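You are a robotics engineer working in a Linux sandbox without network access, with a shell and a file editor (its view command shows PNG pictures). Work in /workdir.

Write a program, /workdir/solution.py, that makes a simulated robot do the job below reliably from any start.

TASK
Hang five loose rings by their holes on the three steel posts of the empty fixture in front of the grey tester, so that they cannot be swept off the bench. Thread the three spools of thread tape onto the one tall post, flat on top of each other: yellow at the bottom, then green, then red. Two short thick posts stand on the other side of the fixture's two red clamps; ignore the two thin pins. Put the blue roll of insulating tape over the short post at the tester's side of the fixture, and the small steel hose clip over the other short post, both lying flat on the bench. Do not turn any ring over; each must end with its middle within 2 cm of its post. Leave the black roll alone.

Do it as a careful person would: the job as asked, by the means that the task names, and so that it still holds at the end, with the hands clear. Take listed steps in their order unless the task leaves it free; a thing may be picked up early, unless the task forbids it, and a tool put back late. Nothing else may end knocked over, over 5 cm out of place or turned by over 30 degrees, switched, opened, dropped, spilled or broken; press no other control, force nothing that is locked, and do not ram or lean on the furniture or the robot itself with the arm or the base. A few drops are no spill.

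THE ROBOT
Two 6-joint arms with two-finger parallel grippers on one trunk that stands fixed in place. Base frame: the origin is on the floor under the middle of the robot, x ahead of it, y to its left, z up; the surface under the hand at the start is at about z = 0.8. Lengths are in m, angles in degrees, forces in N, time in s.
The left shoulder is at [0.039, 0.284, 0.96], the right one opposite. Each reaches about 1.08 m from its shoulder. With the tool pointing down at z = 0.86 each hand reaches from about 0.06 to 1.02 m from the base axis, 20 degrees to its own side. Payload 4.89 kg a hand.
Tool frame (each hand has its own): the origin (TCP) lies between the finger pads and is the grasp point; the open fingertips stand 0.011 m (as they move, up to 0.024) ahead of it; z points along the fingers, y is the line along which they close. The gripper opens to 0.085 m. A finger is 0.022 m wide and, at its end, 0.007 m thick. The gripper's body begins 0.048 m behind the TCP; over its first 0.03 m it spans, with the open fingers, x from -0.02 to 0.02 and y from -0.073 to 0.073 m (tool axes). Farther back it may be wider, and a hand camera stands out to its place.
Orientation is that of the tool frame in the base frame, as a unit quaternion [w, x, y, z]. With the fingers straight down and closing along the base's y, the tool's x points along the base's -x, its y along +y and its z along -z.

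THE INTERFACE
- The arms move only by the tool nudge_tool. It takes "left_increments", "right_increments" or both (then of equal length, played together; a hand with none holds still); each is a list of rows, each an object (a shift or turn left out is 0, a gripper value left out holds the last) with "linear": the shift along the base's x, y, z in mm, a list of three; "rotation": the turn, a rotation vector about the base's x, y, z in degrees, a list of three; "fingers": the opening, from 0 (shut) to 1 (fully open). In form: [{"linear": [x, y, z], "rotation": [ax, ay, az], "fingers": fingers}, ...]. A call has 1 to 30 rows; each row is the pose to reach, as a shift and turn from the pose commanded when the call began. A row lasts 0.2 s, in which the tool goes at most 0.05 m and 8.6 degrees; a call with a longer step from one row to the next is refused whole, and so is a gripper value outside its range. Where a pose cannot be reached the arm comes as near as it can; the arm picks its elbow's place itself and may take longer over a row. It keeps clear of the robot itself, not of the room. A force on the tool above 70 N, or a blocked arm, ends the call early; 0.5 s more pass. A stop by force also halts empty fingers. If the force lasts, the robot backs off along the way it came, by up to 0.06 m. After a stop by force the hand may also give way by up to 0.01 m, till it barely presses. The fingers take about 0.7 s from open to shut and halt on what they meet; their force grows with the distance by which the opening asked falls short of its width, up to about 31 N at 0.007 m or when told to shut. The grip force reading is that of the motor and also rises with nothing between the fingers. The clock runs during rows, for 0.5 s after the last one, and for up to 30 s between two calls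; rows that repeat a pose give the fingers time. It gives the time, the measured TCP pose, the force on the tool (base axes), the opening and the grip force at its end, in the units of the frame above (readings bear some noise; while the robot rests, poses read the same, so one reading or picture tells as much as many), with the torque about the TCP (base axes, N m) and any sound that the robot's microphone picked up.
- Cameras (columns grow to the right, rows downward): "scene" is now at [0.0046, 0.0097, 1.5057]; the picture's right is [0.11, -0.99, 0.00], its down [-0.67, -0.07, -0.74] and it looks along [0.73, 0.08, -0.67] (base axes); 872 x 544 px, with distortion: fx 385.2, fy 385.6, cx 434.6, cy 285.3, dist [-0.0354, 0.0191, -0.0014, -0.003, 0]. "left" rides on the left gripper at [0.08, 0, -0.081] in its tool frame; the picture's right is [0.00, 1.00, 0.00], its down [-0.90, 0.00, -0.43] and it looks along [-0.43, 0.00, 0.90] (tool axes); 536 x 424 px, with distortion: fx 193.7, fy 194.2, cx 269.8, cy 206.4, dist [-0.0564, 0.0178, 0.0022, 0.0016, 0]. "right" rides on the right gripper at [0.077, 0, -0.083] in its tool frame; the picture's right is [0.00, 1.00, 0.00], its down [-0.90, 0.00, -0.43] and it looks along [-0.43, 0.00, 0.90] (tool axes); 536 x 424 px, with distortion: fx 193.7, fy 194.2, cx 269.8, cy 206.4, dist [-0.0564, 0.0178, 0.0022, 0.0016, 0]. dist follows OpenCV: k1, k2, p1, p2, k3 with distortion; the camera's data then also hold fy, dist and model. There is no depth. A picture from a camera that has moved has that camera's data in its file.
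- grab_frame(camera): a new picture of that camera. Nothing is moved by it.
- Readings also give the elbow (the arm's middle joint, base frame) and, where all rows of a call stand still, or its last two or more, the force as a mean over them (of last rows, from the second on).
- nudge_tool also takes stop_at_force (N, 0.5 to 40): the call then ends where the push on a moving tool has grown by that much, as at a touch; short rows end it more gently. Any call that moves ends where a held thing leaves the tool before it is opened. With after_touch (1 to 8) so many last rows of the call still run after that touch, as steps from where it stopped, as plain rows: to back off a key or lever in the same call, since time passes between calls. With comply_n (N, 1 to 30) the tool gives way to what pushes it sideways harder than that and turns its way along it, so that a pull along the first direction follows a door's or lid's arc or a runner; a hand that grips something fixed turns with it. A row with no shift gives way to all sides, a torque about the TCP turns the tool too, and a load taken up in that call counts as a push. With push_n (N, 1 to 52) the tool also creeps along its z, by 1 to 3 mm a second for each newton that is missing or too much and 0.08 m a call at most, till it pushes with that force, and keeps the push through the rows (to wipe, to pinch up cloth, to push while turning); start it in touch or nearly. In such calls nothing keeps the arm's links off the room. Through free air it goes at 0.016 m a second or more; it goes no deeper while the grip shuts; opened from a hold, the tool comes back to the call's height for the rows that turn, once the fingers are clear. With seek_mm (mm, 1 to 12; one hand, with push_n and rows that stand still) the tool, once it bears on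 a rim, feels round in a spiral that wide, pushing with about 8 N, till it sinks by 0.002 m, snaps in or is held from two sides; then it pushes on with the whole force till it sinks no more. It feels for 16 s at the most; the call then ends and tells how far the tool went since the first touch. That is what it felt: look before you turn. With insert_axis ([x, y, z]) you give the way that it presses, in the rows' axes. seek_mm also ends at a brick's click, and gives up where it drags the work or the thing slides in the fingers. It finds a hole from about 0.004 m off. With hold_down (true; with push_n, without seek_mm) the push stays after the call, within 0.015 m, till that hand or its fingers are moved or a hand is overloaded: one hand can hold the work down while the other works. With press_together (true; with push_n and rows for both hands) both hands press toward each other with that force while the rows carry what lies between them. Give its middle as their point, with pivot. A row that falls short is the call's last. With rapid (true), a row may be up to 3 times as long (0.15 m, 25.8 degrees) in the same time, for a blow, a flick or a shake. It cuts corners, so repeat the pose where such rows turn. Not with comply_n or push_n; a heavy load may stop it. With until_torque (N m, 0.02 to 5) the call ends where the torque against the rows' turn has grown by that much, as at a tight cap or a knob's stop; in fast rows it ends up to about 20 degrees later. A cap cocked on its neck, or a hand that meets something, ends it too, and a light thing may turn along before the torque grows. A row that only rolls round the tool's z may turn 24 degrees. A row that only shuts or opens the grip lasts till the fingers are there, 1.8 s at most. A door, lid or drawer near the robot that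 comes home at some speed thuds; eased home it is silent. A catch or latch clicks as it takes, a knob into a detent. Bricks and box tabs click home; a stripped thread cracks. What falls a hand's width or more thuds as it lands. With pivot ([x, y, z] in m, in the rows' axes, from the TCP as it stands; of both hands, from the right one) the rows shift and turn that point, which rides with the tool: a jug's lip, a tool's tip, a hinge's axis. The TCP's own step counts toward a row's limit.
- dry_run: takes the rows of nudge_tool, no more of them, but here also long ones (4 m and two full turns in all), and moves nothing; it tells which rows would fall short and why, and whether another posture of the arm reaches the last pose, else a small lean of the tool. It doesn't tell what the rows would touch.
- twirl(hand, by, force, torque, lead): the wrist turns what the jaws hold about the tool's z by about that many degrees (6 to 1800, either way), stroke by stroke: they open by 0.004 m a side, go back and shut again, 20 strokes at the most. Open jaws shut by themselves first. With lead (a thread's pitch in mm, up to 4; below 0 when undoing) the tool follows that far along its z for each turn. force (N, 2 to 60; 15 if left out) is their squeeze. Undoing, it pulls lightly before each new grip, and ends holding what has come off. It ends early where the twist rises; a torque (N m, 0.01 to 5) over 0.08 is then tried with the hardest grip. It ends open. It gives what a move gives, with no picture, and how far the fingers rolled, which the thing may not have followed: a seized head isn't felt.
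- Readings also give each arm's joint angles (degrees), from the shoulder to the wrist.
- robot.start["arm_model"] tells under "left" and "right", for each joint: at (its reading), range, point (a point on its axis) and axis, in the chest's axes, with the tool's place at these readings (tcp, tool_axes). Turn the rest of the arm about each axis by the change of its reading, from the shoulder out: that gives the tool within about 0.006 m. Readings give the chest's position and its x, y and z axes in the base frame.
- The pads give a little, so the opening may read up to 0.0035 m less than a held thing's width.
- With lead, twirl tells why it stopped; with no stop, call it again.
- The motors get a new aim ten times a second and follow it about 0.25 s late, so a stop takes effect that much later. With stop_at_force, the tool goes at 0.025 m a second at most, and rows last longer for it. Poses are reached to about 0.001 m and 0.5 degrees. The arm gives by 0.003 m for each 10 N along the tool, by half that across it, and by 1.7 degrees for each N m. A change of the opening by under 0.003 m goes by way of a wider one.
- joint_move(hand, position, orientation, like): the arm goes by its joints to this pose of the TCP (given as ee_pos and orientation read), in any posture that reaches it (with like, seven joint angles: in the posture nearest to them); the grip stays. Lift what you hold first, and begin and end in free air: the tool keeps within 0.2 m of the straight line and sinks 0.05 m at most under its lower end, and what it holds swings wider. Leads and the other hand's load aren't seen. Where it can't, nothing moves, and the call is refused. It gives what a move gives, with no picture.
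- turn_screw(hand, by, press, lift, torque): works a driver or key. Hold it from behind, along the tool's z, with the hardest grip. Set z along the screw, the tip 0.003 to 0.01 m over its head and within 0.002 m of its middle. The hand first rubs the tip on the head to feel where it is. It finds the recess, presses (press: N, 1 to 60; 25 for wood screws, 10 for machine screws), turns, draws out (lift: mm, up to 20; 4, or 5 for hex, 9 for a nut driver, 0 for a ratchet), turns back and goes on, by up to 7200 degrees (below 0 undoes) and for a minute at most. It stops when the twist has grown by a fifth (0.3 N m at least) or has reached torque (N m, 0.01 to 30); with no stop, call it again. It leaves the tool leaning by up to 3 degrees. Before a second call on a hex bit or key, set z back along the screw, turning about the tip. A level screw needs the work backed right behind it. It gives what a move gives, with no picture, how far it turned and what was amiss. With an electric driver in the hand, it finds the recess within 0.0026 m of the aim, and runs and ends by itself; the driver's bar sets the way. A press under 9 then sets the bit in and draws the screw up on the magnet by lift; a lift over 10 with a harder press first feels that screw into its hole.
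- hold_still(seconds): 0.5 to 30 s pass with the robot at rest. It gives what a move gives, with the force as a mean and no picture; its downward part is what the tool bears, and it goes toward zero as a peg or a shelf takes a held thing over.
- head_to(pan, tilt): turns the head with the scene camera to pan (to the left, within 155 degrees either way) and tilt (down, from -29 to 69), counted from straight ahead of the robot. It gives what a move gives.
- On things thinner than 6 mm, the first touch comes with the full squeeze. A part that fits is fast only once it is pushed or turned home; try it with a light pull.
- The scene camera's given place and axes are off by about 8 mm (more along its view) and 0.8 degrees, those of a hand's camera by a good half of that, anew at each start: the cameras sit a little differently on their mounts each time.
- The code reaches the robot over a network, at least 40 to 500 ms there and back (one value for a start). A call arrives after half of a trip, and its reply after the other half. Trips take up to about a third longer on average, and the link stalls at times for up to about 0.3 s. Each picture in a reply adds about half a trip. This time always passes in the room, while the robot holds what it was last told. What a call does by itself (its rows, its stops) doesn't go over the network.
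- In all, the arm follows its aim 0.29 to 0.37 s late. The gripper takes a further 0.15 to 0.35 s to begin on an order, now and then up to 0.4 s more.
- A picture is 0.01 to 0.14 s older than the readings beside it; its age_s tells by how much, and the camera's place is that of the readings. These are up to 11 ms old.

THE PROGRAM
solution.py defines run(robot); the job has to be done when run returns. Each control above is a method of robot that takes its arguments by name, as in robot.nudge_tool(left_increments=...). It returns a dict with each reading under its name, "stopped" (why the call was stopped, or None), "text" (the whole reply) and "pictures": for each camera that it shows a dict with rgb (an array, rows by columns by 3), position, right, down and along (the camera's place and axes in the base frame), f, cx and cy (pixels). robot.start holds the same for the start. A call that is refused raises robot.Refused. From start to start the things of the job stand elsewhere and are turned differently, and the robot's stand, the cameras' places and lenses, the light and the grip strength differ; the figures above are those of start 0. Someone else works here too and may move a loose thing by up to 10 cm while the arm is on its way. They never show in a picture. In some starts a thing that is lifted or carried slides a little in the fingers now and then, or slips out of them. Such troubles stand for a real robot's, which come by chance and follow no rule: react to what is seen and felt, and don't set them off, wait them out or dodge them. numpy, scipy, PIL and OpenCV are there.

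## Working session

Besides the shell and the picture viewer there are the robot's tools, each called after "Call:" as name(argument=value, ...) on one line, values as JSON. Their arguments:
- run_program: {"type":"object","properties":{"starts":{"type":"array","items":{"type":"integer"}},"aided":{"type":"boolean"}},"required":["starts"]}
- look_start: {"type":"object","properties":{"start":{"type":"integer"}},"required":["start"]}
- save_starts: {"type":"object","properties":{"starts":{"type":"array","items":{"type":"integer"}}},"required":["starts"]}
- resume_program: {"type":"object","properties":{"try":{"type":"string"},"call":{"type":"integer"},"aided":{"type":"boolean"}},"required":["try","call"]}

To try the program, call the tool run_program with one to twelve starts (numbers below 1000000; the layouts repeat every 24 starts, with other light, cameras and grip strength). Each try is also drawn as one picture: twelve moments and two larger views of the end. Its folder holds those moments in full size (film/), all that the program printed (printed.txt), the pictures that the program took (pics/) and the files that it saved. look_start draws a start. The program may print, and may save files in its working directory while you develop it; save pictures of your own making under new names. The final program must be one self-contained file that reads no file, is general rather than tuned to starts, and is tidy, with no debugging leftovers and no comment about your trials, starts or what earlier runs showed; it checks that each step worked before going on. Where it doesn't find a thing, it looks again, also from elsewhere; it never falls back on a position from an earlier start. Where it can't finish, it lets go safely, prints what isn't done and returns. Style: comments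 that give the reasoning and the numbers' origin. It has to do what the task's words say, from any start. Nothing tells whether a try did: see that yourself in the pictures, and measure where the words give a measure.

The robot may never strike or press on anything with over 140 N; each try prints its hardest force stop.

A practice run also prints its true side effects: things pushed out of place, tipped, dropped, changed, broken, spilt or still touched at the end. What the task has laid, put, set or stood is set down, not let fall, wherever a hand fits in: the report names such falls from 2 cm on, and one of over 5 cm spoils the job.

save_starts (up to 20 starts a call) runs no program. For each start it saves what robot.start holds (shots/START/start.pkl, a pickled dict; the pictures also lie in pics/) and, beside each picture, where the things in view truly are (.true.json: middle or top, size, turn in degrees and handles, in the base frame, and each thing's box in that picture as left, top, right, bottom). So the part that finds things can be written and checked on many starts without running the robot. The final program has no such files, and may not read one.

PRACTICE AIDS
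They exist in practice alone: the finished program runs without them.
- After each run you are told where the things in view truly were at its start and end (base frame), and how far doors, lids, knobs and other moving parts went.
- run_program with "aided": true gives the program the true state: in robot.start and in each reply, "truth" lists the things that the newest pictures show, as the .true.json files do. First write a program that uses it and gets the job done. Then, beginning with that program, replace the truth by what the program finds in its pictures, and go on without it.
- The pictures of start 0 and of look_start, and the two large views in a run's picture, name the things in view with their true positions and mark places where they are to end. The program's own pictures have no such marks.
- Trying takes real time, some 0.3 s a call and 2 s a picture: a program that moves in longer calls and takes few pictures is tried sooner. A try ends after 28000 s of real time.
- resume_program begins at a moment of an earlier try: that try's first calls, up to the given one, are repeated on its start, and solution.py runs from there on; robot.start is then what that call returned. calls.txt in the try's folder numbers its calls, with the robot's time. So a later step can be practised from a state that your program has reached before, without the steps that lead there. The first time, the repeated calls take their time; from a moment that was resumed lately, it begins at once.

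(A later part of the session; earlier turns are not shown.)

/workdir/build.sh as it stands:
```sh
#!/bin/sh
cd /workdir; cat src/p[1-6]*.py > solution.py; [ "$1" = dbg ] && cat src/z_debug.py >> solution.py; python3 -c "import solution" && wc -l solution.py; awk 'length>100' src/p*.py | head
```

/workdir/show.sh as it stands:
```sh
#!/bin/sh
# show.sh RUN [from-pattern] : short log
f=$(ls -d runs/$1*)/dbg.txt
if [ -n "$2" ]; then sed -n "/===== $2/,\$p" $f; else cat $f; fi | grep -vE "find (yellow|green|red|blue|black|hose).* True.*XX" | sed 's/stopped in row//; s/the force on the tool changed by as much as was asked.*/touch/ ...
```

Call:
run_program(starts=[52,71,25,26,27,29,30,31,33,34,36,37])

```text
start 52: the program ran to its end; ended at 623 s after 182 calls; force stops 0; side effects: none; picture: runs/011_start52/film.png
truly, at the start (base frame, m): hose clip middle [0.615, 0.021, 0.804], turned -102.0 degrees; blue bench top top [0.86, 0.12, 0.8], turned -90.0 degrees; insulating tape middle [0.437, 0.005, 0.809], turned 148.0 degrees; thread tape spool middle [0.512, 0.18, 0.807], turned -152.0 degrees; thread tape spool middle [0.544, 0.05, 0.807], turned -90.0 degrees; thread tape spool middle [0.634, 0.1, 0.807], turned -90.0 degrees; pressure switch pump middle [0.664, -0.291, 0.847], turned -90.0 degrees; loose bypass pump outlet elbow middle [0.603, 0.371, 0.851], turned to 0.0 degrees (shut 0.0, open -90.0); black pump lead middle [0.742, -0.197, 0.806]; red pump lead middle [0.739, -0.203, 0.806]; insulating tape middle [0.564, 0.26, 0.809], turned -90.0 degrees; loose switch pump outlet elbow middle [0.603, -0.364, 0.851], turned to 0.0 degrees (shut 0.0, open -90.0); loose bypass pump inlet elbow middle [0.727, 0.371, 0.851],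 turned to 0.0 degrees (shut 0.0, open -90.0); test front clamp lever middle [0.645, 0.1, 0.851], turned to 42.0 degrees (shut 0.0, open 42.0); loose switch pump inlet elbow middle [0.727, -0.364, 0.851], turned to 0.0 degrees (shut 0.0, open -90.0); green suction coupling middle [0.845, -0.132, 0.811], turned 4.0 degrees
truly, at the end (base frame, m): hose clip middle [0.717, 0.044, 0.804], turned -100.0 degrees; blue bench top top [0.86, 0.12, 0.8], turned -90.0 degrees; insulating tape middle [0.803, 0.047, 0.809], turned 178.0 degrees; thread tape spool middle [0.739, 0.197, 0.807], turned -153.0 degrees; thread tape spool middle [0.739, 0.196, 0.822], turned -88.0 degrees; thread tape spool middle [0.741, 0.197, 0.837], turned -90.0 degrees; red pump lead middle [0.427, 0.721, 0.806]; long brass hose barb middle [0.596, -0.393, 0.851], turned 90.0 degrees; black pump lead middle [0.433, 0.725, 0.806]; loose bypass pump outlet elbow middle [0.603, 0.371, 0.851], turned to 0.0 degrees (shut 0.0, open -90.0); loose switch pump outlet elbow middle [0.603, -0.364, 0.851], turned to 0.0 degrees (shut 0.0, open -90.0); bay five pump connector middle [0.54, 0.699, 0.807], turned -13.0 degrees; bypass pump middle [0.665, 0.455, 0.847], turned -90.0 degrees; bay five front clamp lever middle [0.36, 0.861, 0.857], turned to -0.0 degrees (shut 0.0, open 42.0)
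truly, parts that move: loose bypass pump outlet elbow turns from 0 (shut) to -90 (open) degrees: 0 at the start, 0 to 0 on the way, 0 at the end; loose switch pump outlet elbow turns from 0 (shut) to -90 (open) degrees: 0 at the start, 0 to 0 on the way, 0 at the end; loose bypass pump inlet elbow turns from 0 (shut) to -90 (open) degrees: 0 at the start, 0 to 0 on the way, 0 at the end; test front clamp lever turns from 0 (shut) to 42 (open) degrees: 42 at the start, 42 to 42 on the way, 42 at the end; loose switch pump inlet elbow turns from 0 (shut) to -90 (open) degrees: 0 at the start, 0 to 0 on the way, 0 at the end; test front clamp arm turns from 0 (shut) to 80 (open) degrees: 80 at the start, 80 to 80 on the way, 80 at the end; test rear clamp arm turns from 0 (shut) to 80 (open) degrees: 80 at the start, 80 to 80 on the way, 80 at the end; test rear clamp lever turns from 0 (shut) to 42 (open) degrees: 42 at the start, 42 to 42 on the way, 42 at the end
All five rings hang on their posts.

start 71: the program ran to its end; ended at 877 s after 250 calls; force stops 0; side effects: none; picture: runs/011_start71/film.png
truly, at the start (base frame, m): hose clip middle [0.692, -0.202, 0.804], turned -91.0 degrees; blue bench top top [0.91, 0.07, 0.8], turned -90.0 degrees; insulating tape middle [0.568, -0.288, 0.809], turned 15.0 degrees; thread tape spool middle [0.509, -0.017, 0.807], turned 139.0 degrees; thread tape spool middle [0.454, -0.149, 0.807], turned 8.0 degrees; thread tape spool middle [0.64, -0.048, 0.807], turned -90.0 degrees; insulating tape middle [0.57, 0.112, 0.809], turned -90.0 degrees; test front clamp lever middle [0.695, 0.05, 0.851], turned to 42.0 degrees (shut 0.0, open 42.0); pressure switch pump middle [0.714, -0.341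, 0.847], turned -90.0 degrees; loose switch pump outlet elbow middle [0.653, -0.414, 0.851], turned to 0.0 degrees (shut 0.0, open -90.0); long brass hose barb middle [0.646, -0.443, 0.851], turned 90.0 degrees; test front clamp arm middle [0.737, 0.05, 0.845], turned to 80.0 degrees (shut 0.0, open 80.0); loose bypass pump outlet elbow middle [0.653, 0.321, 0.851], turned to 0.0 degrees (shut 0.0, open -90.0); red pump lead middle [0.789, -0.253, 0.806]; black pump lead middle [0.792, -0.247, 0.806]; loose switch pump inlet elbow middle [0.777, -0.414, 0.851], turned to 0.0 degrees (shut 0.0, open -90.0)
truly, at the end (base frame, m): hose clip middle [0.765, 0.0, 0.804], turned 79.0 degrees; blue bench top top [0.91, 0.07, 0.8], turned -90.0 degrees; insulating tape middle [0.853, -0.003, 0.809], turned 41.0 degrees; thread tape spool middle [0.79, 0.148, 0.807], turned 139.0 degrees; thread tape spool middle [0.789, 0.146, 0.822], turned 3.0 degrees; thread tape spool middle [0.789, 0.147, 0.837], turned -90.0 degrees; red pump lead middle [0.477, 0.671, 0.806]; black pump lead middle [0.483, 0.675, 0.806]; bay five front clamp lever middle [0.41, 0.811, 0.857], turned to -0.0 degrees (shut 0.0, open 42.0); long brass hose barb middle [0.646, -0.443, 0.851], turned 90.0 degrees; bay five pump connector middle [0.59, 0.649, 0.807], turned -13.0 degrees; loose switch pump outlet elbow middle [0.653, -0.414, 0.851], turned to 0.0 degrees (shut 0.0, open -90.0); pressure switch pump middle [0.492, 0.842, 0.847], turned 90.0 degrees; loose bypass pump outlet elbow middle [0.653, 0.321, 0.851], turned to 0.0 degrees (shut 0.0, open -90.0); bay five rear clamp lever middle [0.574, 0.811, 0.857], turned to -0.0 degrees (shut 0.0, open 42.0)
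truly, parts that move: test front clamp lever turns from 0 (shut) to 42 (open) degrees: 42 at the start, 42 to 42 on the way, 42 at the end; loose switch pump outlet elbow turns from 0 (shut) to -90 (open) degrees: 0 at the start, 0 to 0 on the way, 0 at the end; test front clamp arm turns from 0 (shut) to 80 (open) degrees: 80 at the start, 80 to 80 on the way, 80 at the end; loose bypass pump outlet elbow turns from 0 (shut) to -90 (open) degrees: 0 at the start, 0 to 0 on the way, 0 at the end; loose switch pump inlet elbow turns from 0 (shut) to -90 (open) degrees: 0 at the start, 0 to 0 on the way, 0 at the end; loose bypass pump inlet elbow turns from 0 (shut) to -90 (open) degrees: 0 at the start, 0 to 0 on the way, 0 at the end; test rear clamp arm turns from 0 (shut) to 80 (open) degrees: 80 at the start, 80 to 80 on the way, 80 at the end; test rear clamp lever turns from 0 (shut) to 42 (open) degrees: 42 at the start, 42 to 42 on the way, 42 at the end
Trouble: the blue roll left the fingers.
Trouble: the hose clip is no longer between the fingers.
Trouble: the hose clip is no longer between the fingers.
Trouble: the hose clip is no longer between the fingers.
Trouble: the hose clip is no longer between the fingers.
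Trouble: the hose clip is no longer between the fingers.
Trouble: the hose clip is no longer between the fingers.
Trouble: the hose clip is no longer between the fingers.
All five rings hang on their posts.

start 25: the program ran to its end; ended at 602 s after 180 calls; force stops 0; side effects: none; picture: runs/011_start25/film.png
truly, at the start (base frame, m): hose clip middle [0.666, -0.147, 0.804], turned -56.0 degrees; blue bench top top [0.96, 0.07, 0.8], turned -90.0 degrees; insulating tape middle [0.552, -0.273, 0.809], turned 166.0 degrees; thread tape spool middle [0.554, 0.025, 0.807], turned -44.0 degrees; thread tape spool middle [0.498, -0.106, 0.807], turned 93.0 degrees; thread tape spool middle [0.681, -0.025, 0.807], turned 94.0 degrees; loose bypass pump outlet elbow middle [0.703, 0.321, 0.851], turned to 0.0 degrees (shut 0.0, open -90.0); loose switch pump outlet elbow middle [0.703, -0.414, 0.851], turned to 0.0 degrees (shut 0.0, open -90.0); pressure switch pump middle [0.764, -0.341, 0.847], turned -90.0 degrees; long brass hose barb middle [0.696, -0.443, 0.851], turned 90.0 degrees; insulating tape middle [0.62, 0.15, 0.809], turned -90.0 degrees; loose bypass pump inlet elbow middle [0.827, 0.321, 0.851], turned to 0.0 degrees (shut 0.0, open -90.0); loose switch pump inlet elbow middle [0.827, -0.414, 0.851], turned to 0.0 degrees (shut 0.0, open -90.0); bypass pump middle [0.765, 0.405, 0.847], turned -90.0 degrees; test front clamp lever middle [0.745, 0.05, 0.851], turned to 42.0 degrees (shut 0.0, open 42.0); long brass hose barb middle [0.834, -0.443, 0.851], turned 90.0 degrees
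truly, at the end (base frame, m): hose clip middle [0.817, -0.005, 0.804], turned -100.0 degrees; blue bench top top [0.96, 0.07, 0.8], turned -90.0 degrees; insulating tape middle [0.905, -0.003, 0.809], turned -175.0 degrees; thread tape spool middle [0.839, 0.147, 0.807], turned -43.0 degrees; thread tape spool middle [0.838, 0.146, 0.822], turned 93.0 degrees; thread tape spool middle [0.84, 0.147, 0.837], turned 95.0 degrees; red pump lead middle [0.527, 0.671, 0.806]; black pump lead middle [0.533, 0.675, 0.806]; bay five front clamp lever middle [0.46, 0.811, 0.857], turned to -0.0 degrees (shut 0.0, open 42.0); bay five front clamp arm middle [0.488, 0.811, 0.824], turned to 0.0 degrees (shut 0.0, open 80.0); long brass hose barb middle [0.696, -0.443, 0.851], turned 90.0 degrees; bay five pump connector middle [0.64, 0.649, 0.807], turned -13.0 degrees; loose switch pump outlet elbow middle [0.703, -0.414, 0.851], turned to 0.0 degrees (shut 0.0, open -90.0)
truly, parts that move: loose bypass pump outlet elbow turns from 0 (shut) to -90 (open) degrees: 0 at the start, 0 to 0 on the way, 0 at the end; loose switch pump outlet elbow turns from 0 (shut) to -90 (open) degrees: 0 at the start, 0 to 0 on the way, 0 at the end; loose bypass pump inlet elbow turns from 0 (shut) to -90 (open) degrees: 0 at the start, 0 to 0 on the way, 0 at the end; loose switch pump inlet elbow turns from 0 (shut) to -90 (open) degrees: 0 at the start, 0 to 0 on the way, 0 at the end; test front clamp lever turns from 0 (shut) to 42 (open) degrees: 42 at the start, 42 to 42 on the way, 42 at the end; test front clamp arm turns from 0 (shut) to 80 (open) degrees: 80 at the start, 80 to 80 on the way, 80 at the end; test rear clamp arm turns from 0 (shut) to 80 (open) degrees: 80 at the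 start, 80 to 80 on the way, 80 at the end; test rear clamp lever turns from 0 (shut) to 42 (open) degrees: 42 at the start, 42 to 42 on the way, 42 at the end
All five rings hang on their posts.

start 26: the program ran to its end; ended at 689 s after 196 calls; force stops 0; side effects: none; picture: runs/011_start26/film.png
truly, at the start (base frame, m): hose clip middle [0.635, -0.148, 0.804], turned -36.0 degrees; blue bench top top [0.91, 0.12, 0.8], turned -90.0 degrees; insulating tape middle [0.549, -0.114, 0.809], turned 128.0 degrees; thread tape spool middle [0.508, 0.097, 0.807], turned -125.0 degrees; thread tape spool middle [0.442, -0.065, 0.807], turned -73.0 degrees; thread tape spool middle [0.645, -0.003, 0.807], turned -139.0 degrees; loose switch pump outlet elbow middle [0.653, -0.364, 0.851], turned to 0.0 degrees (shut 0.0, open -90.0); long brass hose barb middle [0.646, -0.393, 0.851], turned 90.0 degrees; pressure switch pump middle [0.714, -0.291, 0.847], turned -90.0 degrees; loose switch pump inlet elbow middle [0.777, -0.364, 0.851], turned to 0.0 degrees (shut 0.0, open -90.0); long brass hose barb middle [0.784, -0.393, 0.851], turned 90.0 degrees; insulating tape middle [0.57, 0.184, 0.809], turned -90.0 degrees; test front clamp lever middle [0.695, 0.1, 0.851], turned to 42.0 degrees (shut 0.0, open 42.0); loose switch pump connector middle [0.823, -0.327, 0.807], turned -86.0 degrees; loose bypass pump outlet elbow middle [0.653, 0.371, 0.851], turned to 0.0 degrees (shut 0.0, open -90.0); red pump lead middle [0.789, -0.203, 0.806]
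truly, at the end (base frame, m): hose clip middle [0.767, 0.045, 0.804], turned -99.0 degrees; blue bench top top [0.91, 0.12, 0.8], turned -90.0 degrees; insulating tape middle [0.854, 0.048, 0.809], turned 149.0 degrees; thread tape spool middle [0.789, 0.198, 0.807], turned -123.0 degrees; thread tape spool middle [0.789, 0.197, 0.822], turned -87.0 degrees; thread tape spool middle [0.79, 0.198, 0.837], turned -139.0 degrees; red pump lead middle [0.477, 0.721, 0.806]; black pump lead middle [0.483, 0.725, 0.806]; long brass hose barb middle [0.646, -0.393, 0.851], turned 90.0 degrees; loose bypass pump outlet elbow middle [0.653, 0.371, 0.851], turned to 0.0 degrees (shut 0.0, open -90.0); loose switch pump outlet elbow middle [0.653, -0.364, 0.851], turned to 0.0 degrees (shut 0.0, open -90.0); bay five pump connector middle [0.59, 0.699, 0.807], turned -13.0 degrees; bay five front clamp lever middle [0.41, 0.861, 0.857], turned to -0.0 degrees (shut 0.0, open 42.0)
truly, parts that move: loose switch pump outlet elbow turns from 0 (shut) to -90 (open) degrees: 0 at the start, 0 to 0 on the way, 0 at the end; loose switch pump inlet elbow turns from 0 (shut) to -90 (open) degrees: 0 at the start, 0 to 0 on the way, 0 at the end; test front clamp lever turns from 0 (shut) to 42 (open) degrees: 42 at the start, 42 to 42 on the way, 42 at the end; loose bypass pump outlet elbow turns from 0 (shut) to -90 (open) degrees: 0 at the start, 0 to 0 on the way, 0 at the end; test front clamp arm turns from 0 (shut) to 80 (open) degrees: 80 at the start, 80 to 80 on the way, 80 at the end; test rear clamp arm turns from 0 (shut) to 80 (open) degrees: 80 at the start, 80 to 80 on the way, 80 at the end; test rear clamp lever turns from 0 (shut) to 42 (open) degrees: 42 at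 the start, 42 to 42 on the way, 42 at the end; loose bypass pump inlet elbow turns from 0 (shut) to -90 (open) degrees: 0 at the start, 0 to 0 on the way, 0 at the end
Trouble: the green spool left the fingers.
All five rings hang on their posts.

start 27: the program ran to its end; ended at 597 s after 178 calls; force stops 0; side effects: none; picture: runs/011_start27/film.png
truly, at the start (base frame, m): hose clip middle [0.68, -0.053, 0.804], turned -110.0 degrees; blue bench top top [0.91, 0.07, 0.8], turned -90.0 degrees; insulating tape middle [0.526, -0.116, 0.809], turned -92.0 degrees; thread tape spool middle [0.434, 0.195, 0.807], turned -110.0 degrees; thread tape spool middle [0.543, 0.074, 0.807], turned -6.0 degrees; thread tape spool middle [0.63, 0.106, 0.807], turned -57.0 degrees; loose bypass pump outlet elbow middle [0.653, 0.321, 0.851], turned to 0.0 degrees (shut 0.0, open -90.0); insulating tape middle [0.57, 0.314, 0.809], turned -90.0 degrees; pressure switch pump middle [0.714, -0.341, 0.847], turned -90.0 degrees; bypass pump middle [0.715, 0.405, 0.847], turned -90.0 degrees; test front clamp lever middle [0.695, 0.05, 0.851], turned to 42.0 degrees (shut 0.0, open 42.0); black pump lead middle [0.792, -0.247, 0.806]; red pump lead middle [0.789, -0.253, 0.806]; test front clamp arm middle [0.737, 0.05, 0.845], turned to 80.0 degrees (shut 0.0, open 80.0); loose switch pump outlet elbow middle [0.653, -0.414, 0.851], turned to 0.0 degrees (shut 0.0, open -90.0); loose bypass pump inlet elbow middle [0.777, 0.321, 0.851], turned to 0.0 degrees (shut 0.0, open -90.0)
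truly, at the end (base frame, m): hose clip middle [0.767, -0.005, 0.804], turned -99.0 degrees; blue bench top top [0.91, 0.07, 0.8], turned -90.0 degrees; insulating tape middle [0.853, -0.003, 0.809], turned -62.0 degrees; thread tape spool middle [0.789, 0.148, 0.807], turned -111.0 degrees; thread tape spool middle [0.791, 0.147, 0.822], turned -6.0 degrees; thread tape spool middle [0.79, 0.148, 0.837], turned -57.0 degrees; red pump lead middle [0.477, 0.671, 0.806]; black pump lead middle [0.483, 0.675, 0.806]; bay five front clamp lever middle [0.41, 0.811, 0.857], turned to -0.0 degrees (shut 0.0, open 42.0); long brass hose barb middle [0.646, -0.443, 0.851], turned 90.0 degrees; bay five pump connector middle [0.59, 0.649, 0.807], turned -13.0 degrees; loose switch pump outlet elbow middle [0.653, -0.414, 0.851], turned to 0.0 degrees (shut 0.0, open -90.0); bay five front clamp arm middle [0.438, 0.811, 0.824], turned to 0.0 degrees (shut 0.0, open 80.0); insulating tape middle [0.57, 0.314, 0.809], turned -90.0 degrees; pressure switch pump middle [0.492, 0.842, 0.847], turned 90.0 degrees; loose bypass pump outlet elbow middle [0.653, 0.321, 0.851], turned to 0.0 degrees (shut 0.0, open -90.0)
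truly, parts that move: loose bypass pump outlet elbow turns from 0 (shut) to -90 (open) degrees: 0 at the start, 0 to 0 on the way, 0 at the end; test front clamp lever turns from 0 (shut) to 42 (open) degrees: 42 at the start, 42 to 42 on the way, 42 at the end; test front clamp arm turns from 0 (shut) to 80 (open) degrees: 80 at the start, 80 to 80 on the way, 80 at the end; loose switch pump outlet elbow turns from 0 (shut) to -90 (open) degrees: 0 at the start, 0 to 0 on the way, 0 at the end; loose bypass pump inlet elbow turns from 0 (shut) to -90 (open) degrees: 0 at the start, 0 to 0 on the way, 0 at the end; test rear clamp arm turns from 0 (shut) to 80 (open) degrees: 80 at the start, 80 to 80 on the way, 80 at the end; test rear clamp lever turns from 0 (shut) to 42 (open) degrees: 42 at the start, 42 to 42 on the way, 42 at the end; pump run switch turns from -18 (shut) to 18 (open) degrees: -18 at the start, -18 to -18 on the way, -18 at the end
All five rings hang on their posts.

start 29: the program ran to its end; ended at 595 s after 181 calls; force stops 0; side effects: none; picture: runs/011_start29/film.png
truly, at the start (base frame, m): hose clip middle [0.716, -0.05, 0.804], turned -25.0 degrees; blue bench top top [0.96, 0.07, 0.8], turned -90.0 degrees; insulating tape middle [0.641, -0.018, 0.809], turned -76.0 degrees; thread tape spool middle [0.575, 0.198, 0.807], turned -37.0 degrees; thread tape spool middle [0.528, 0.08, 0.807], turned -12.0 degrees; thread tape spool middle [0.7, 0.127, 0.807], turned -173.0 degrees; insulating tape middle [0.62, 0.351, 0.809], turned -90.0 degrees; loose bypass pump outlet elbow middle [0.703, 0.321, 0.851], turned to 0.0 degrees (shut 0.0, open -90.0); pressure switch pump middle [0.764, -0.341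, 0.847], turned -90.0 degrees; loose switch pump outlet elbow middle [0.703, -0.414, 0.851], turned to 0.0 degrees (shut 0.0, open -90.0); long brass hose barb middle [0.696, -0.443, 0.851], turned 90.0 degrees; bypass pump middle [0.765, 0.405, 0.847], turned -90.0 degrees; test front clamp lever middle [0.745, 0.05, 0.851], turned to 42.0 degrees (shut 0.0, open 42.0); red pump lead middle [0.839, -0.253, 0.806]; black pump lead middle [0.842, -0.247, 0.806]; test front clamp arm middle [0.787, 0.05, 0.845], turned to 80.0 degrees (shut 0.0, open 80.0)
truly, at the end (base frame, m): hose clip middle [0.817, -0.006, 0.804], turned -100.0 degrees; blue bench top top [0.96, 0.07, 0.8], turned -90.0 degrees; insulating tape middle [0.903, -0.003, 0.809], turned -55.0 degrees; thread tape spool middle [0.839, 0.148, 0.807], turned -36.0 degrees; thread tape spool middle [0.839, 0.146, 0.822], turned 4.0 degrees; thread tape spool middle [0.84, 0.147, 0.837], turned -178.0 degrees; red pump lead middle [0.527, 0.671, 0.806]; black pump lead middle [0.533, 0.675, 0.806]; bay five front clamp arm middle [0.488, 0.811, 0.824], turned to 0.0 degrees (shut 0.0, open 80.0); insulating tape middle [0.62, 0.351, 0.809], turned -90.0 degrees; bay five pump connector middle [0.64, 0.649, 0.807], turned -13.0 degrees; long brass hose barb middle [0.696, -0.443, 0.851], turned 90.0 degrees; loose switch pump outlet elbow middle [0.703, -0.414, 0.851], turned to 0.0 degrees (shut 0.0, open -90.0)
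truly, parts that move: loose bypass pump outlet elbow turns from 0 (shut) to -90 (open) degrees: 0 at the start, 0 to 0 on the way, 0 at the end; loose switch pump outlet elbow turns from 0 (shut) to -90 (open) degrees: 0 at the start, 0 to 0 on the way, 0 at the end; test front clamp lever turns from 0 (shut) to 42 (open) degrees: 42 at the start, 42 to 42 on the way, 42 at the end; test front clamp arm turns from 0 (shut) to 80 (open) degrees: 80 at the start, 80 to 80 on the way, 80 at the end; loose bypass pump inlet elbow turns from 0 (shut) to -90 (open) degrees: 0 at the start, 0 to 0 on the way, 0 at the end; test rear clamp arm turns from 0 (shut) to 80 (open) degrees: 80 at the start, 80 to 80 on the way, 80 at the end; test rear clamp lever turns from 0 (shut) to 42 (open) degrees: 42 at the start, 42 to 42 on the way, 42 at the end; pump run switch turns from -18 (shut) to 18 (open) degrees: -18 at the start, -18 to -18 on the way, -18 at the end
All five rings hang on their posts.

start 30: the program ran to its end; ended at 632 s after 184 calls; force stops 0; side effects: none; picture: runs/011_start30/film.png
truly, at the start (base frame, m): hose clip middle [0.471, -0.122, 0.804], turned -90.0 degrees; blue bench top top [0.86, 0.02, 0.8], turned -90.0 degrees; insulating tape middle [0.439, -0.198, 0.809], turned -167.0 degrees; thread tape spool middle [0.35, 0.06, 0.807], turned -47.0 degrees; thread tape spool middle [0.37, -0.073, 0.807], turned -28.0 degrees; thread tape spool middle [0.46, 0.0, 0.807], turned -90.0 degrees; pressure switch pump middle [0.664, -0.391, 0.847], turned -90.0 degrees; loose bypass pump outlet elbow middle [0.603, 0.271, 0.851], turned to 0.0 degrees (shut 0.0, open -90.0); loose switch pump outlet elbow middle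 [0.603, -0.464, 0.851], turned to 0.0 degrees (shut 0.0, open -90.0); test front clamp lever middle [0.645, 0.0, 0.851], turned to 42.0 degrees (shut 0.0, open 42.0); long brass hose barb middle [0.596, -0.493, 0.851], turned 90.0 degrees; test front clamp arm middle [0.687, 0.0, 0.845], turned to 80.0 degrees (shut 0.0, open 80.0); loose switch pump inlet elbow middle [0.727, -0.464, 0.851], turned to 0.0 degrees (shut 0.0, open -90.0); insulating tape middle [0.39, 0.16, 0.809], turned -90.0 degrees; long brass hose barb middle [0.734, -0.493, 0.851], turned 90.0 degrees; loose bypass pump inlet elbow middle [0.727, 0.271, 0.851], turned to 0.0 degrees (shut 0.0, open -90.0)
truly, at the end (base frame, m): hose clip middle [0.716, -0.055, 0.804], turned -100.0 degrees; blue bench top top [0.86, 0.02, 0.8], turned -90.0 degrees; insulating tape middle [0.804, -0.052, 0.809], turned -136.0 degrees; thread tape spool middle [0.739, 0.099, 0.807], turned -43.0 degrees; thread tape spool middle [0.74, 0.098, 0.822], turned -28.0 degrees; thread tape spool middle [0.74, 0.098, 0.837], turned -87.0 degrees; red pump lead middle [0.427, 0.621, 0.806]; black pump lead middle [0.433, 0.625, 0.806]; bay five front clamp lever middle [0.36, 0.761, 0.857], turned to -0.0 degrees (shut 0.0, open 42.0); long brass hose barb middle [0.596, -0.493, 0.851], turned 90.0 degrees; loose switch pump outlet elbow middle [0.603, -0.464, 0.851], turned to 0.0 degrees (shut 0.0, open -90.0); bay five pump connector middle [0.54, 0.599, 0.807], turned -13.0 degrees; bay five front clamp arm middle [0.388, 0.761, 0.824], turned to 0.0 degrees (shut 0.0, open 80.0); pressure switch pump middle [0.442, 0.792, 0.847], turned 90.0 degrees; bay five rear clamp lever middle [0.524, 0.761, 0.857], turned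 to -0.0 degrees (shut 0.0, open 42.0); bay five rear clamp arm middle [0.497, 0.761, 0.824], turned to 0.0 degrees (shut 0.0, open 80.0)
truly, parts that move: loose bypass pump outlet elbow turns from 0 (shut) to -90 (open) degrees: 0 at the start, 0 to 0 on the way, 0 at the end; loose switch pump outlet elbow turns from 0 (shut) to -90 (open) degrees: 0 at the start, 0 to 0 on the way, 0 at the end; test front clamp lever turns from 0 (shut) to 42 (open) degrees: 42 at the start, 42 to 42 on the way, 42 at the end; test front clamp arm turns from 0 (shut) to 80 (open) degrees: 80 at the start, 80 to 80 on the way, 80 at the end; loose switch pump inlet elbow turns from 0 (shut) to -90 (open) degrees: 0 at the start, 0 to 0 on the way, 0 at the end; loose bypass pump inlet elbow turns from 0 (shut) to -90 (open) degrees: 0 at the start, 0 to 0 on the way, 0 at the end; test rear clamp arm turns from 0 (shut) to 80 (open) degrees: 80 at the start, 80 to 80 on the way, 80 at the end; test rear clamp lever turns from 0 (shut) to 42 (open) degrees: 42 at the start, 42 to 42 on the way, 42 at the end
All five rings hang on their posts.

start 31: the program ran to its end; ended at 679 s after 191 calls; force stops 0; side effects: none; picture: runs/011_start31/film.png
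truly, at the start (base frame, m): hose clip middle [0.514, -0.072, 0.804], turned -90.0 degrees; blue bench top top [0.91, 0.07, 0.8], turned -90.0 degrees; insulating tape middle [0.414, -0.153, 0.809], turned 104.0 degrees; thread tape spool middle [0.412, 0.081, 0.807], turned 79.0 degrees; thread tape spool middle [0.43, -0.009, 0.807], turned -170.0 degrees; thread tape spool middle [0.613, 0.027, 0.807], turned 80.0 degrees; loose bypass pump outlet elbow middle [0.653, 0.321, 0.851], turned to 0.0 degrees (shut 0.0, open -90.0); test front clamp lever middle [0.695, 0.05, 0.851], turned to 42.0 degrees (shut 0.0, open 42.0); pressure switch pump middle [0.714, -0.341, 0.847], turned -90.0 degrees; loose bypass pump inlet elbow middle [0.777, 0.321, 0.851], turned to 0.0 degrees (shut 0.0, open -90.0); test front clamp arm middle [0.737, 0.05, 0.845], turned to 80.0 degrees (shut 0.0, open 80.0); loose switch pump outlet elbow middle [0.653, -0.414, 0.851], turned to 0.0 degrees (shut 0.0, open -90.0); insulating tape middle [0.433, 0.21, 0.809], turned -90.0 degrees; bypass pump middle [0.715, 0.405, 0.847], turned -90.0 degrees; long brass hose barb middle [0.646, -0.443, 0.851], turned 90.0 degrees; red pump lead middle [0.789, -0.253, 0.806]
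truly, at the end (base frame, m): hose clip middle [0.767, -0.005, 0.804], turned -99.0 degrees; blue bench top top [0.91, 0.07, 0.8], turned -90.0 degrees; insulating tape middle [0.854, -0.004, 0.809], turned 135.0 degrees; thread tape spool middle [0.79, 0.148, 0.807], turned 87.0 degrees; thread tape spool middle [0.79, 0.148, 0.822], turned -171.0 degrees; thread tape spool middle [0.79, 0.148, 0.837], turned 81.0 degrees; red pump lead middle [0.477, 0.671, 0.806]; black pump lead middle [0.483, 0.675, 0.806]; bay five front clamp lever middle [0.41, 0.811, 0.857], turned to -0.0 degrees (shut 0.0, open 42.0); long brass hose barb middle [0.646, -0.443, 0.851], turned 90.0 degrees; bay five pump connector middle [0.59, 0.649, 0.807], turned -13.0 degrees; loose switch pump outlet elbow middle [0.653, -0.414, 0.851], turned to 0.0 degrees (shut 0.0, open -90.0); bay five front clamp arm middle [0.438, 0.811, 0.824], turned to 0.0 degrees (shut 0.0, open 80.0); pressure switch pump middle [0.492, 0.842, 0.847], turned 90.0 degrees; insulating tape middle [0.433, 0.21, 0.809], turned -90.0 degrees; loose bypass pump outlet elbow middle [0.653, 0.321, 0.851], turned to 0.0 degrees (shut 0.0, open -90.0)
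truly, parts that move: loose bypass pump outlet elbow turns from 0 (shut) to -90 (open) degrees: 0 at the start, 0 to 0 on the way, 0 at the end; test front clamp lever turns from 0 (shut) to 42 (open) degrees: 42 at the start, 42 to 42 on the way, 42 at the end; loose bypass pump inlet elbow turns from 0 (shut) to -90 (open) degrees: 0 at the start, 0 to 0 on the way, 0 at the end; test front clamp arm turns from 0 (shut) to 80 (open) degrees: 80 at the start, 80 to 80 on the way, 80 at the end; loose switch pump outlet elbow turns from 0 (shut) to -90 (open) degrees: 0 at the start, 0 to 0 on the way, 0 at the end; test rear clamp arm turns from 0 (shut) to 80 (open) degrees: 80 at the start, 80 to 80 on the way, 80 at the end; test rear clamp lever turns from 0 (shut) to 42 (open) degrees: 42 at the start, 42 to 42 on the way, 42 at the end; pump run switch turns from -18 (shut) to 18 (open) degrees: -18 at the start, -18 to -18 on the way, -18 at the end
Trouble: the yellow spool is no longer between the fingers.
All five rings hang on their posts.

start 33: the program ran to its end; ended at 614 s after 188 calls; force stops 0; side effects: none; picture: runs/011_start33/film.png
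truly, at the start (base frame, m): hose clip middle [0.62, -0.081, 0.804], turned 37.0 degrees; blue bench top top [0.91, 0.07, 0.8], turned -90.0 degrees; insulating tape middle [0.589, -0.268, 0.809], turned -31.0 degrees; thread tape spool middle [0.427, 0.003, 0.807], turned -4.0 degrees; thread tape spool middle [0.508, -0.071, 0.807], turned -127.0 degrees; thread tape spool middle [0.64, -0.018, 0.807], turned -90.0 degrees; loose bypass pump outlet elbow middle [0.653, 0.321, 0.851], turned to 0.0 degrees (shut 0.0, open -90.0); insulating tape middle [0.57, 0.142, 0.809], turned -90.0 degrees; pressure switch pump middle [0.714, -0.341, 0.847], turned -90.0 degrees; loose switch pump outlet elbow middle [0.653, -0.414, 0.851], turned to 0.0 degrees (shut 0.0, open -90.0); test front clamp lever middle [0.695, 0.05, 0.851], turned to 42.0 degrees (shut 0.0, open 42.0); long brass hose barb middle [0.646, -0.443, 0.851], turned 90.0 degrees; bypass pump middle [0.715, 0.405, 0.847], turned -90.0 degrees; loose bypass pump inlet elbow middle [0.777, 0.321, 0.851], turned to 0.0 degrees (shut 0.0, open -90.0); test front clamp arm middle [0.737, 0.05, 0.845], turned to 80.0 degrees (shut 0.0, open 80.0); red pump lead middle [0.789, -0.253, 0.806]
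truly, at the end (base frame, m): hose clip middle [0.766, -0.006, 0.804], turned -100.0 degrees; blue bench top top [0.91, 0.07, 0.8], turned -90.0 degrees; insulating tape middle [0.854, -0.003, 0.809], turned -1.0 degrees; thread tape spool middle [0.789, 0.148, 0.807], turned -8.0 degrees; thread tape spool middle [0.789, 0.147, 0.822], turned -128.0 degrees; thread tape spool middle [0.788, 0.148, 0.837], turned -90.0 degrees; red pump lead middle [0.477, 0.671, 0.806]; black pump lead middle [0.483, 0.675, 0.806]; bay five front clamp lever middle [0.41, 0.811, 0.857], turned to -0.0 degrees (shut 0.0, open 42.0); long brass hose barb middle [0.646, -0.443, 0.851], turned 90.0 degrees; bay five pump connector middle [0.59, 0.649, 0.807], turned -13.0 degrees; loose switch pump outlet elbow middle [0.653, -0.414, 0.851], turned to 0.0 degrees (shut 0.0, open -90.0); pressure switch pump middle [0.492, 0.842, 0.847], turned 90.0 degrees; loose bypass pump outlet elbow middle [0.653, 0.321, 0.851], turned to 0.0 degrees (shut 0.0, open -90.0); bay five rear clamp lever middle [0.574, 0.811, 0.857], turned to -0.0 degrees (shut 0.0, open 42.0)
truly, parts that move: loose bypass pump outlet elbow turns from 0 (shut) to -90 (open) degrees: 0 at the start, 0 to 0 on the way, 0 at the end; loose switch pump outlet elbow turns from 0 (shut) to -90 (open) degrees: 0 at the start, 0 to 0 on the way, 0 at the end; test front clamp lever turns from 0 (shut) to 42 (open) degrees: 42 at the start, 42 to 42 on the way, 42 at the end; loose bypass pump inlet elbow turns from 0 (shut) to -90 (open) degrees: 0 at the start, 0 to 0 on the way, 0 at the end; test front clamp arm turns from 0 (shut) to 80 (open) degrees: 80 at the start, 80 to 80 on the way, 80 at the end; test rear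 clamp arm turns from 0 (shut) to 80 (open) degrees: 80 at the start, 80 to 80 on the way, 80 at the end; test rear clamp lever turns from 0 (shut) to 42 (open) degrees: 42 at the start, 42 to 42 on the way, 42 at the end; pump run switch turns from -18 (shut) to 18 (open) degrees: -18 at the start, -18 to -18 on the way, -18 at the end
Trouble: the yellow spool is no longer between the fingers.
All five rings hang on their posts.

start 34: the program ran to its end; ended at 586 s after 177 calls; force stops 0; side effects: none; picture: runs/011_start34/film.png
truly, at the start (base frame, m): hose clip middle [0.563, -0.122, 0.804], turned -90.0 degrees; blue bench top top [0.96, 0.02, 0.8], turned -90.0 degrees; insulating tape middle [0.502, -0.269, 0.809], turned 148.0 degrees; thread tape spool middle [0.478, 0.031, 0.807], turned 172.0 degrees; thread tape spool middle [0.442, -0.056, 0.807], turned 77.0 degrees; thread tape spool middle [0.552, 0.0, 0.807], turned -90.0 degrees; loose switch pump outlet elbow middle [0.703, -0.464, 0.851], turned to 0.0 degrees (shut 0.0, open -90.0); long brass hose barb middle [0.696, -0.493, 0.851], turned 90.0 degrees; insulating tape middle [0.482, 0.16, 0.809], turned -90.0 degrees; pressure switch pump middle [0.764, -0.391, 0.847], turned -90.0 degrees; loose bypass pump outlet elbow middle [0.703, 0.271, 0.851], turned to 0.0 degrees (shut 0.0, open -90.0); loose switch pump inlet elbow middle [0.827, -0.464, 0.851], turned to 0.0 degrees (shut 0.0, open -90.0); test front clamp lever middle [0.745, 0.0, 0.851], turned to 42.0 degrees (shut 0.0, open 42.0); long brass hose barb middle [0.834, -0.493, 0.851], turned 90.0 degrees; red pump lead middle [0.839, -0.303, 0.806]; black pump lead middle [0.842, -0.297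, 0.806]
truly, at the end (base frame, m): hose clip middle [0.817, -0.056, 0.804], turned -99.0 degrees; blue bench top top [0.96, 0.02, 0.8], turned -90.0 degrees; insulating tape middle [0.905, -0.053, 0.809], turned 178.0 degrees; thread tape spool middle [0.841, 0.098, 0.807], turned 173.0 degrees; thread tape spool middle [0.84, 0.097, 0.822], turned 77.0 degrees; thread tape spool middle [0.84, 0.097, 0.837], turned -88.0 degrees; red pump lead middle [0.527, 0.621, 0.806]; bay five front clamp lever middle [0.46, 0.761, 0.857], turned to -0.0 degrees (shut 0.0, open 42.0); black pump lead middle [0.533, 0.625, 0.806]; bay five front clamp arm middle [0.488, 0.761, 0.824], turned to 0.0 degrees (shut 0.0, open 80.0); pressure switch pump middle [0.542, 0.792, 0.847], turned 90.0 degrees; bay five pump connector middle [0.64, 0.599, 0.807], turned -13.0 degrees; long brass hose barb middle [0.696, -0.493, 0.851], turned 90.0 degrees; loose switch pump outlet elbow middle [0.703, -0.464, 0.851], turned to 0.0 degrees (shut 0.0, open -90.0); bay five rear clamp lever middle [0.624, 0.761, 0.857], turned to -0.0 degrees (shut 0.0, open 42.0); bay five rear clamp arm middle [0.597, 0.761, 0.824], turned to 0.0 degrees (shut 0.0, open 80.0)
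truly, parts that move: loose switch pump outlet elbow turns from 0 (shut) to -90 (open) degrees: 0 at the start, 0 to 0 on the way, 0 at the end; loose bypass pump outlet elbow turns from 0 (shut) to -90 (open) degrees: 0 at the start, 0 to 0 on the way, 0 at the end; loose switch pump inlet elbow turns from 0 (shut) to -90 (open) degrees: 0 at the start, 0 to 0 on the way, 0 at the end; test front clamp lever turns from 0 (shut) to 42 (open) degrees: 42 at the start, 42 to 42 on the way, 42 at the end; loose bypass pump inlet elbow turns from 0 (shut) to -90 (open) degrees: 0 at the start, 0 to 0 on the way, 0 at the end; test front clamp arm turns from 0 (shut) to 80 (open) degrees: 80 at the start, 80 to 80 on the way, 80 at the end; test rear clamp arm turns from 0 (shut) to 80 (open) degrees: 80 at the start, 80 to 80 on the way, 80 at the end; test rear clamp lever turns from 0 (shut) to 42 (open) degrees: 42 at the start, 42 to 42 on the way, 42 at the end
Trouble: there is no clear way for the right hand.
Trouble: there is no clear way for the right hand.
Trouble: there is no clear way for the right hand.
Trouble: there is no clear way for the right hand.
Trouble: there is no clear way for the right hand.
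Trouble: there is no clear way for the right hand.
Trouble: there is no clear way for the right hand.
Trouble: there is no clear way for the right hand.
Trouble: there is no clear way for the right hand.
Trouble: there is no clear way for the right hand.
Trouble: there is no clear way for the right hand.
All five rings hang on their posts.

start 36: the program ran to its end; ended at 615 s after 194 calls; force stops 0; side effects: none; picture: runs/011_start36/film.png
truly, at the start (base frame, m): hose clip middle [0.572, 0.03, 0.804], turned 157.0 degrees; blue bench top top [0.86, 0.12, 0.8], turned -90.0 degrees; insulating tape middle [0.469, -0.119, 0.809], turned 41.0 degrees; thread tape spool middle [0.394, 0.161, 0.807], turned 125.0 degrees; thread tape spool middle [0.422, 0.03, 0.807], turned 162.0 degrees; thread tape spool middle [0.561, 0.13, 0.807], turned 139.0 degrees; loose bypass pump outlet elbow middle [0.603, 0.371, 0.851], turned to 0.0 degrees (shut 0.0, open -90.0); bypass pump middle [0.665, 0.455, 0.847], turned -90.0 degrees; loose bypass pump inlet elbow middle [0.727, 0.371, 0.851], turned to 0.0 degrees (shut 0.0, open -90.0); pressure switch pump middle [0.664, -0.291, 0.847], turned -90.0 degrees; insulating tape middle [0.407, 0.26, 0.809], turned -90.0 degrees; loose switch pump outlet elbow middle [0.603, -0.364, 0.851], turned to 0.0 degrees (shut 0.0, open -90.0); loose bypass pump connector middle [0.773, 0.408, 0.807], turned -86.0 degrees; test front clamp lever middle [0.645, 0.1, 0.851], turned to 42.0 degrees (shut 0.0, open 42.0); long brass hose barb middle [0.596, -0.393, 0.851], turned 90.0 degrees; red pump lead middle [0.739, -0.203, 0.806]
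truly, at the end (base frame, m): hose clip middle [0.716, 0.044, 0.804], turned -90.0 degrees; blue bench top top [0.86, 0.12, 0.8], turned -90.0 degrees; insulating tape middle [0.804, 0.048, 0.809], turned 72.0 degrees; thread tape spool middle [0.74, 0.197, 0.807], turned 125.0 degrees; thread tape spool middle [0.739, 0.196, 0.822], turned 162.0 degrees; thread tape spool middle [0.74, 0.197, 0.837], turned 123.0 degrees; red pump lead middle [0.427, 0.721, 0.806]; black pump lead middle [0.433, 0.725, 0.806]; long brass hose barb middle [0.596, -0.393, 0.851], turned 90.0 degrees; loose bypass pump outlet elbow middle [0.603, 0.371, 0.851], turned to 0.0 degrees (shut 0.0, open -90.0); loose switch pump outlet elbow middle [0.603, -0.364, 0.851], turned to 0.0 degrees (shut 0.0, open -90.0); bay five pump connector middle [0.54, 0.699, 0.807], turned -13.0 degrees; insulating tape middle [0.407, 0.26, 0.809], turned -90.0 degrees; bypass pump middle [0.665, 0.455, 0.847], turned -90.0 degrees; bay five front clamp lever middle [0.36, 0.861, 0.857], turned to -0.0 degrees (shut 0.0, open 42.0)
truly, parts that move: loose bypass pump outlet elbow turns from 0 (shut) to -90 (open) degrees: 0 at the start, 0 to 0 on the way, 0 at the end; loose bypass pump inlet elbow turns from 0 (shut) to -90 (open) degrees: 0 at the start, 0 to 0 on the way, 0 at the end; loose switch pump outlet elbow turns from 0 (shut) to -90 (open) degrees: 0 at the start, 0 to 0 on the way, 0 at the end; test front clamp lever turns from 0 (shut) to 42 (open) degrees: 42 at the start, 42 to 42 on the way, 42 at the end; test front clamp arm turns from 0 (shut) to 80 (open) degrees: 80 at the start, 80 to 80 on the way, 80 at the end; test rear clamp arm turns from 0 (shut) to 80 (open) degrees: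 80 at the start, 80 to 80 on the way, 80 at the end; test rear clamp lever turns from 0 (shut) to 42 (open) degrees: 42 at the start, 42 to 42 on the way, 42 at the end; pump run switch turns from -18 (shut) to 18 (open) degrees: -18 at the start, -18 to -18 on the way, -18 at the end
Trouble: the red spool left the fingers.
All five rings hang on their posts.

start 37: the program ran to its end; ended at 654 s after 214 calls; force stops 0; side effects: none; picture: runs/011_start37/film.png
truly, at the start (base frame, m): hose clip middle [0.65, 0.056, 0.804], turned 92.0 degrees; blue bench top top [0.86, 0.12, 0.8], turned -90.0 degrees; insulating tape middle [0.547, -0.004, 0.809], turned -133.0 degrees; thread tape spool middle [0.421, 0.286, 0.807], turned 154.0 degrees; thread tape spool middle [0.429, 0.167, 0.807], turned 13.0 degrees; thread tape spool middle [0.569, 0.268, 0.807], turned -26.0 degrees; loose bypass pump outlet elbow middle [0.603, 0.371, 0.851], turned to 0.0 degrees (shut 0.0, open -90.0); bypass pump middle [0.665, 0.455, 0.847], turned -90.0 degrees; insulating tape middle [0.52, 0.383, 0.809], turned -90.0 degrees; loose bypass pump inlet elbow middle [0.727, 0.371, 0.851], turned to 0.0 degrees (shut 0.0, open -90.0); pressure switch pump middle [0.664, -0.291, 0.847], turned -90.0 degrees; loose switch pump outlet elbow middle [0.603, -0.364, 0.851], turned to 0.0 degrees (shut 0.0, open -90.0); red pump lead middle [0.739, -0.203, 0.806]; black pump lead middle [0.742, -0.197, 0.806]; test front clamp lever middle [0.645, 0.1, 0.851], turned to 42.0 degrees (shut 0.0, open 42.0); long brass hose barb middle [0.596, -0.393, 0.851], turned 90.0 degrees
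truly, at the end (base frame, m): hose clip middle [0.716, 0.044, 0.804], turned -100.0 degrees; blue bench top top [0.86, 0.12, 0.8], turned -90.0 degrees; insulating tape middle [0.803, 0.047, 0.809], turned -103.0 degrees; thread tape spool middle [0.739, 0.198, 0.807], turned 153.0 degrees; thread tape spool middle [0.739, 0.197, 0.822], turned 10.0 degrees; thread tape spool middle [0.74, 0.197, 0.837], turned -26.0 degrees; insulating tape middle [0.52, 0.383, 0.809], turned -90.0 degrees; red pump lead middle [0.427, 0.721, 0.806]; black pump lead middle [0.433, 0.725, 0.806]; long brass hose barb middle [0.596, -0.393, 0.851], turned 90.0 degrees; loose bypass pump outlet elbow middle [0.603, 0.371, 0.851], turned to 0.0 degrees (shut 0.0, open -90.0); loose switch pump outlet elbow middle [0.603, -0.364, 0.851], turned to 0.0 degrees (shut 0.0, open -90.0); bay five pump connector middle [0.54, 0.699, 0.807], turned -13.0 degrees; bypass pump middle [0.665, 0.455, 0.847], turned -90.0 degrees
truly, parts that move: loose bypass pump outlet elbow turns from 0 (shut) to -90 (open) degrees: 0 at the start, 0 to 0 on the way, 0 at the end; loose bypass pump inlet elbow turns from 0 (shut) to -90 (open) degrees: 0 at the start, 0 to 0 on the way, 0 at the end; loose switch pump outlet elbow turns from 0 (shut) to -90 (open) degrees: 0 at the start, 0 to 0 on the way, 0 at the end; test front clamp lever turns from 0 (shut) to 42 (open) degrees: 42 at the start, 42 to 42 on the way, 42 at the end; test front clamp arm turns from 0 (shut) to 80 (open) degrees: 80 at the start, 80 to 80 on the way, 80 at the end; test rear clamp arm turns from 0 (shut) to 80 (open) degrees: 80 at the start, 80 to 80 on the way, 80 at the end; test rear clamp lever turns from 0 (shut)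 to 42 (open) degrees: 42 at the start, 42 to 42 on the way, 42 at the end; vent button slides from 0 (shut) to 2 (open) mm: -0 at the start, -0 to -0 on the way, -0 at the end
Trouble: the yellow spool left the fingers.
Trouble: the hose clip left the fingers.
All five rings hang on their posts.
```

```bash
cd /workdir && ./build.sh && cp solution.py solution_v1.py && rm -rf src_bak1 && cp -r src src_v1; ./show.sh 011_start71 hose | grep -v "find [ygrb]" | head -22; echo ....; grep -B8 -m1 "no clear way" runs/011_start34/dbg.txt | cut -c1-170; echo ....; ./show.sh 011_start31 yellow | grep -v "find [grbh]" | head -14; echo ...; ./show.sh 011_start33 yellow | grep -v "find [grbh]" | head -12
```

```text
1305 solution.py
 626  528 ===== hose clip
 630  528 plan hose clip right [  0.691  -0.192   0.828 -92.     15.   ] room 10 w 19 back 0 True
 643  550 look 40 right [  0.691  -0.192   0.881 -91.994  14.959]
 644  550   find hose clip 0.01 True [ 0.6909 -0.1996  0.8079] [0. 0.] -88.0 F0.77 L0.83(z1 t5) F0.77 L0.83(z1 t5)
 649  550 plan hose clip right [  0.691  -0.192   0.828 -88.     15.   ] room 10 w 19 back 0 True
 657  560 look 41 right [  0.691  -0.192   0.828 -88.04   14.975]
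 657  560 TROUBLE the hose clip is no longer between the fingers F0.38
 665  564 plan hose clip right [  0.691  -0.192   0.828 -88.     15.   ] room 10 w 19 back 0 True
 671  573 look 42 right [  0.691  -0.192   0.881 -88.04   14.975]
 671  573   find hose clip 0.01 True [ 0.6905 -0.1998  0.8079] [0. 0.] -86.0 F0.75 L0.90(z1 t6) F0.75 L0.90(z1 t6)
 674  573 plan hose clip right [  0.69   -0.192   0.828 -86.     15.   ] room 10 w 19 back 0 True
 683  582 look 43 right [  0.69   -0.192   0.828 -85.996  15.058]
 683  582 TROUBLE the hose clip is no longer between the fingers F0.42
 691  586 plan hose clip right [  0.69   -0.192   0.828 -86.     15.   ] room 10 w 19 back 0 True
 697  595 look 44 right [  0.69   -0.192   0.881 -85.996  15.058]
 698  595   find hose clip 0.01 True [ 0.6906 -0.1997  0.8079] [0. 0.] -88.0 F0.60 L0.79(z1 t6) F0.60 L0.79(z1 t6)
 702  595 plan hose clip right [  0.69   -0.192   0.828 -88.     15.   ] room 10 w 19 back 0 True
 710  605 look 45 right [  0.69   -0.192   0.828 -88.008  15.007]
 710  605 TROUBLE the hose clip is no longer between the fingers F0.38
 718  609 plan hose clip right [  0.69   -0.192   0.828 -88.     15.   ] room 10 w 19 back 0 True
 724  618 look 46 right [  0.69   -0.192   0.881 -88.008  15.007]
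 724  618   find hose clip 0.01 True [ 0.6906 -0.1996  0.8079] [0. 0.] -88.0 F0.73 L0.90(z1 t6) F0.73 L0.90(z1 t6)
....
 674  534 hung hose clip
 674  534 ===== red spool
 683  547 look 41 left [ 0.84   0.098  0.932 20.079 -0.   ]
 687  553 look 42 left [   0.84     0.098    0.93  -110.022    0.024]
 687  553   find red spool 0.01 True [0.8403 0.0973 0.8443] [0. 0.] 0.0 L0.75(z-1 t6) L0.75(z-0 t6) L0.75(z-4 t6) F0.93
 688  553 INSPECT red spool True [-0.3 -0.2  0.1] tilt 0.5 share 0.91
 688  553 hung red spool
 688  553 ===== blue roll
 695  560 TROUBLE there is no clear way for the right hand L0.91(z0 t1) L0.91(z0 t1) L0.91(z-4 t1)
....
 288  128 ===== yellow spool
 290  128 plan yellow spool left [   0.412    0.081    0.822 -140.       0.   ] room 10 w 54 back 0 True
 316  174 look 16 left [   0.412    0.081    0.875 -140.024   -0.022]
 318  174   find yellow spool 0.01 True [0.4124 0.0814 0.8146] [0. 0.] 0.0 F0.94
 318  174 plan yellow spool left [   0.412    0.081    0.822 -140.       0.   ] room 10 w 54 back 0 True
 324  182 look 17 left [   0.412    0.081    0.822 -140.024   -0.022]
 324  182 TROUBLE the yellow spool is no longer between the fingers F0.00
 327  186 plan yellow spool left [   0.412    0.081    0.822 -140.       0.   ] room 10 w 54 back 0 True
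 331  190 look 18 left [   0.412    0.081    0.875 -140.024   -0.022]
 332  190   find yellow spool 0.01 False [0.4124 0.0814 0.8146] [0. 0.] 0.0 F0.00 L0.00(z0 t0)
 332  190   find yellow spool 0.2 True [0.4777 0.0571 0.8146] [0. 0.] 0.0 F0.94
 332  190 plan yellow spool left [   0.478    0.057    0.822 -140.       0.   ] room 10 w 54 back 0 True
 338  197 look 19 left [   0.478    0.057    0.875 -139.93    -0.029]
 339  197   find yellow spool 0.01 True [0.4779 0.0573 0.8146] [0. 0.] 0.0 F0.94
...
 293  115 ===== yellow spool
 296  115 plan yellow spool left [   0.427    0.002    0.822 -140.       0.   ] room 10 w 54 back 0 True
 328  162 look 16 left [   0.427    0.002    0.875 -140.003   -0.   ]
 333  162   find yellow spool 0.01 True [0.4273 0.003  0.8148] [0. 0.] 0.0 F0.88
 334  162 plan yellow spool left [   0.427    0.003    0.822 -140.       0.   ] room 10 w 54 back 0 True
 340  169 look 17 left [   0.427    0.003    0.822 -140.003   -0.   ]
 341  169 TROUBLE the yellow spool is no longer between the fingers F0.00
 344  172 plan yellow spool left [   0.427    0.003    0.822 -140.       0.   ] room 10 w 54 back 0 True
 348  176 look 18 left [   0.427    0.003    0.875 -140.003   -0.   ]
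 352  176   find yellow spool 0.01 False [0.4273 0.003  0.8148] [0. 0.] 0.0 F0.00 L0.00(z0 t0)
 352  176   find yellow spool 0.19 True [0.5151 0.0171 0.8148] [0. 0.] 0.0 F0.93
 353  176 plan yellow spool left [   0.515    0.017    0.822 -140.       0.   ] room 10 w 54 back 0 True
```

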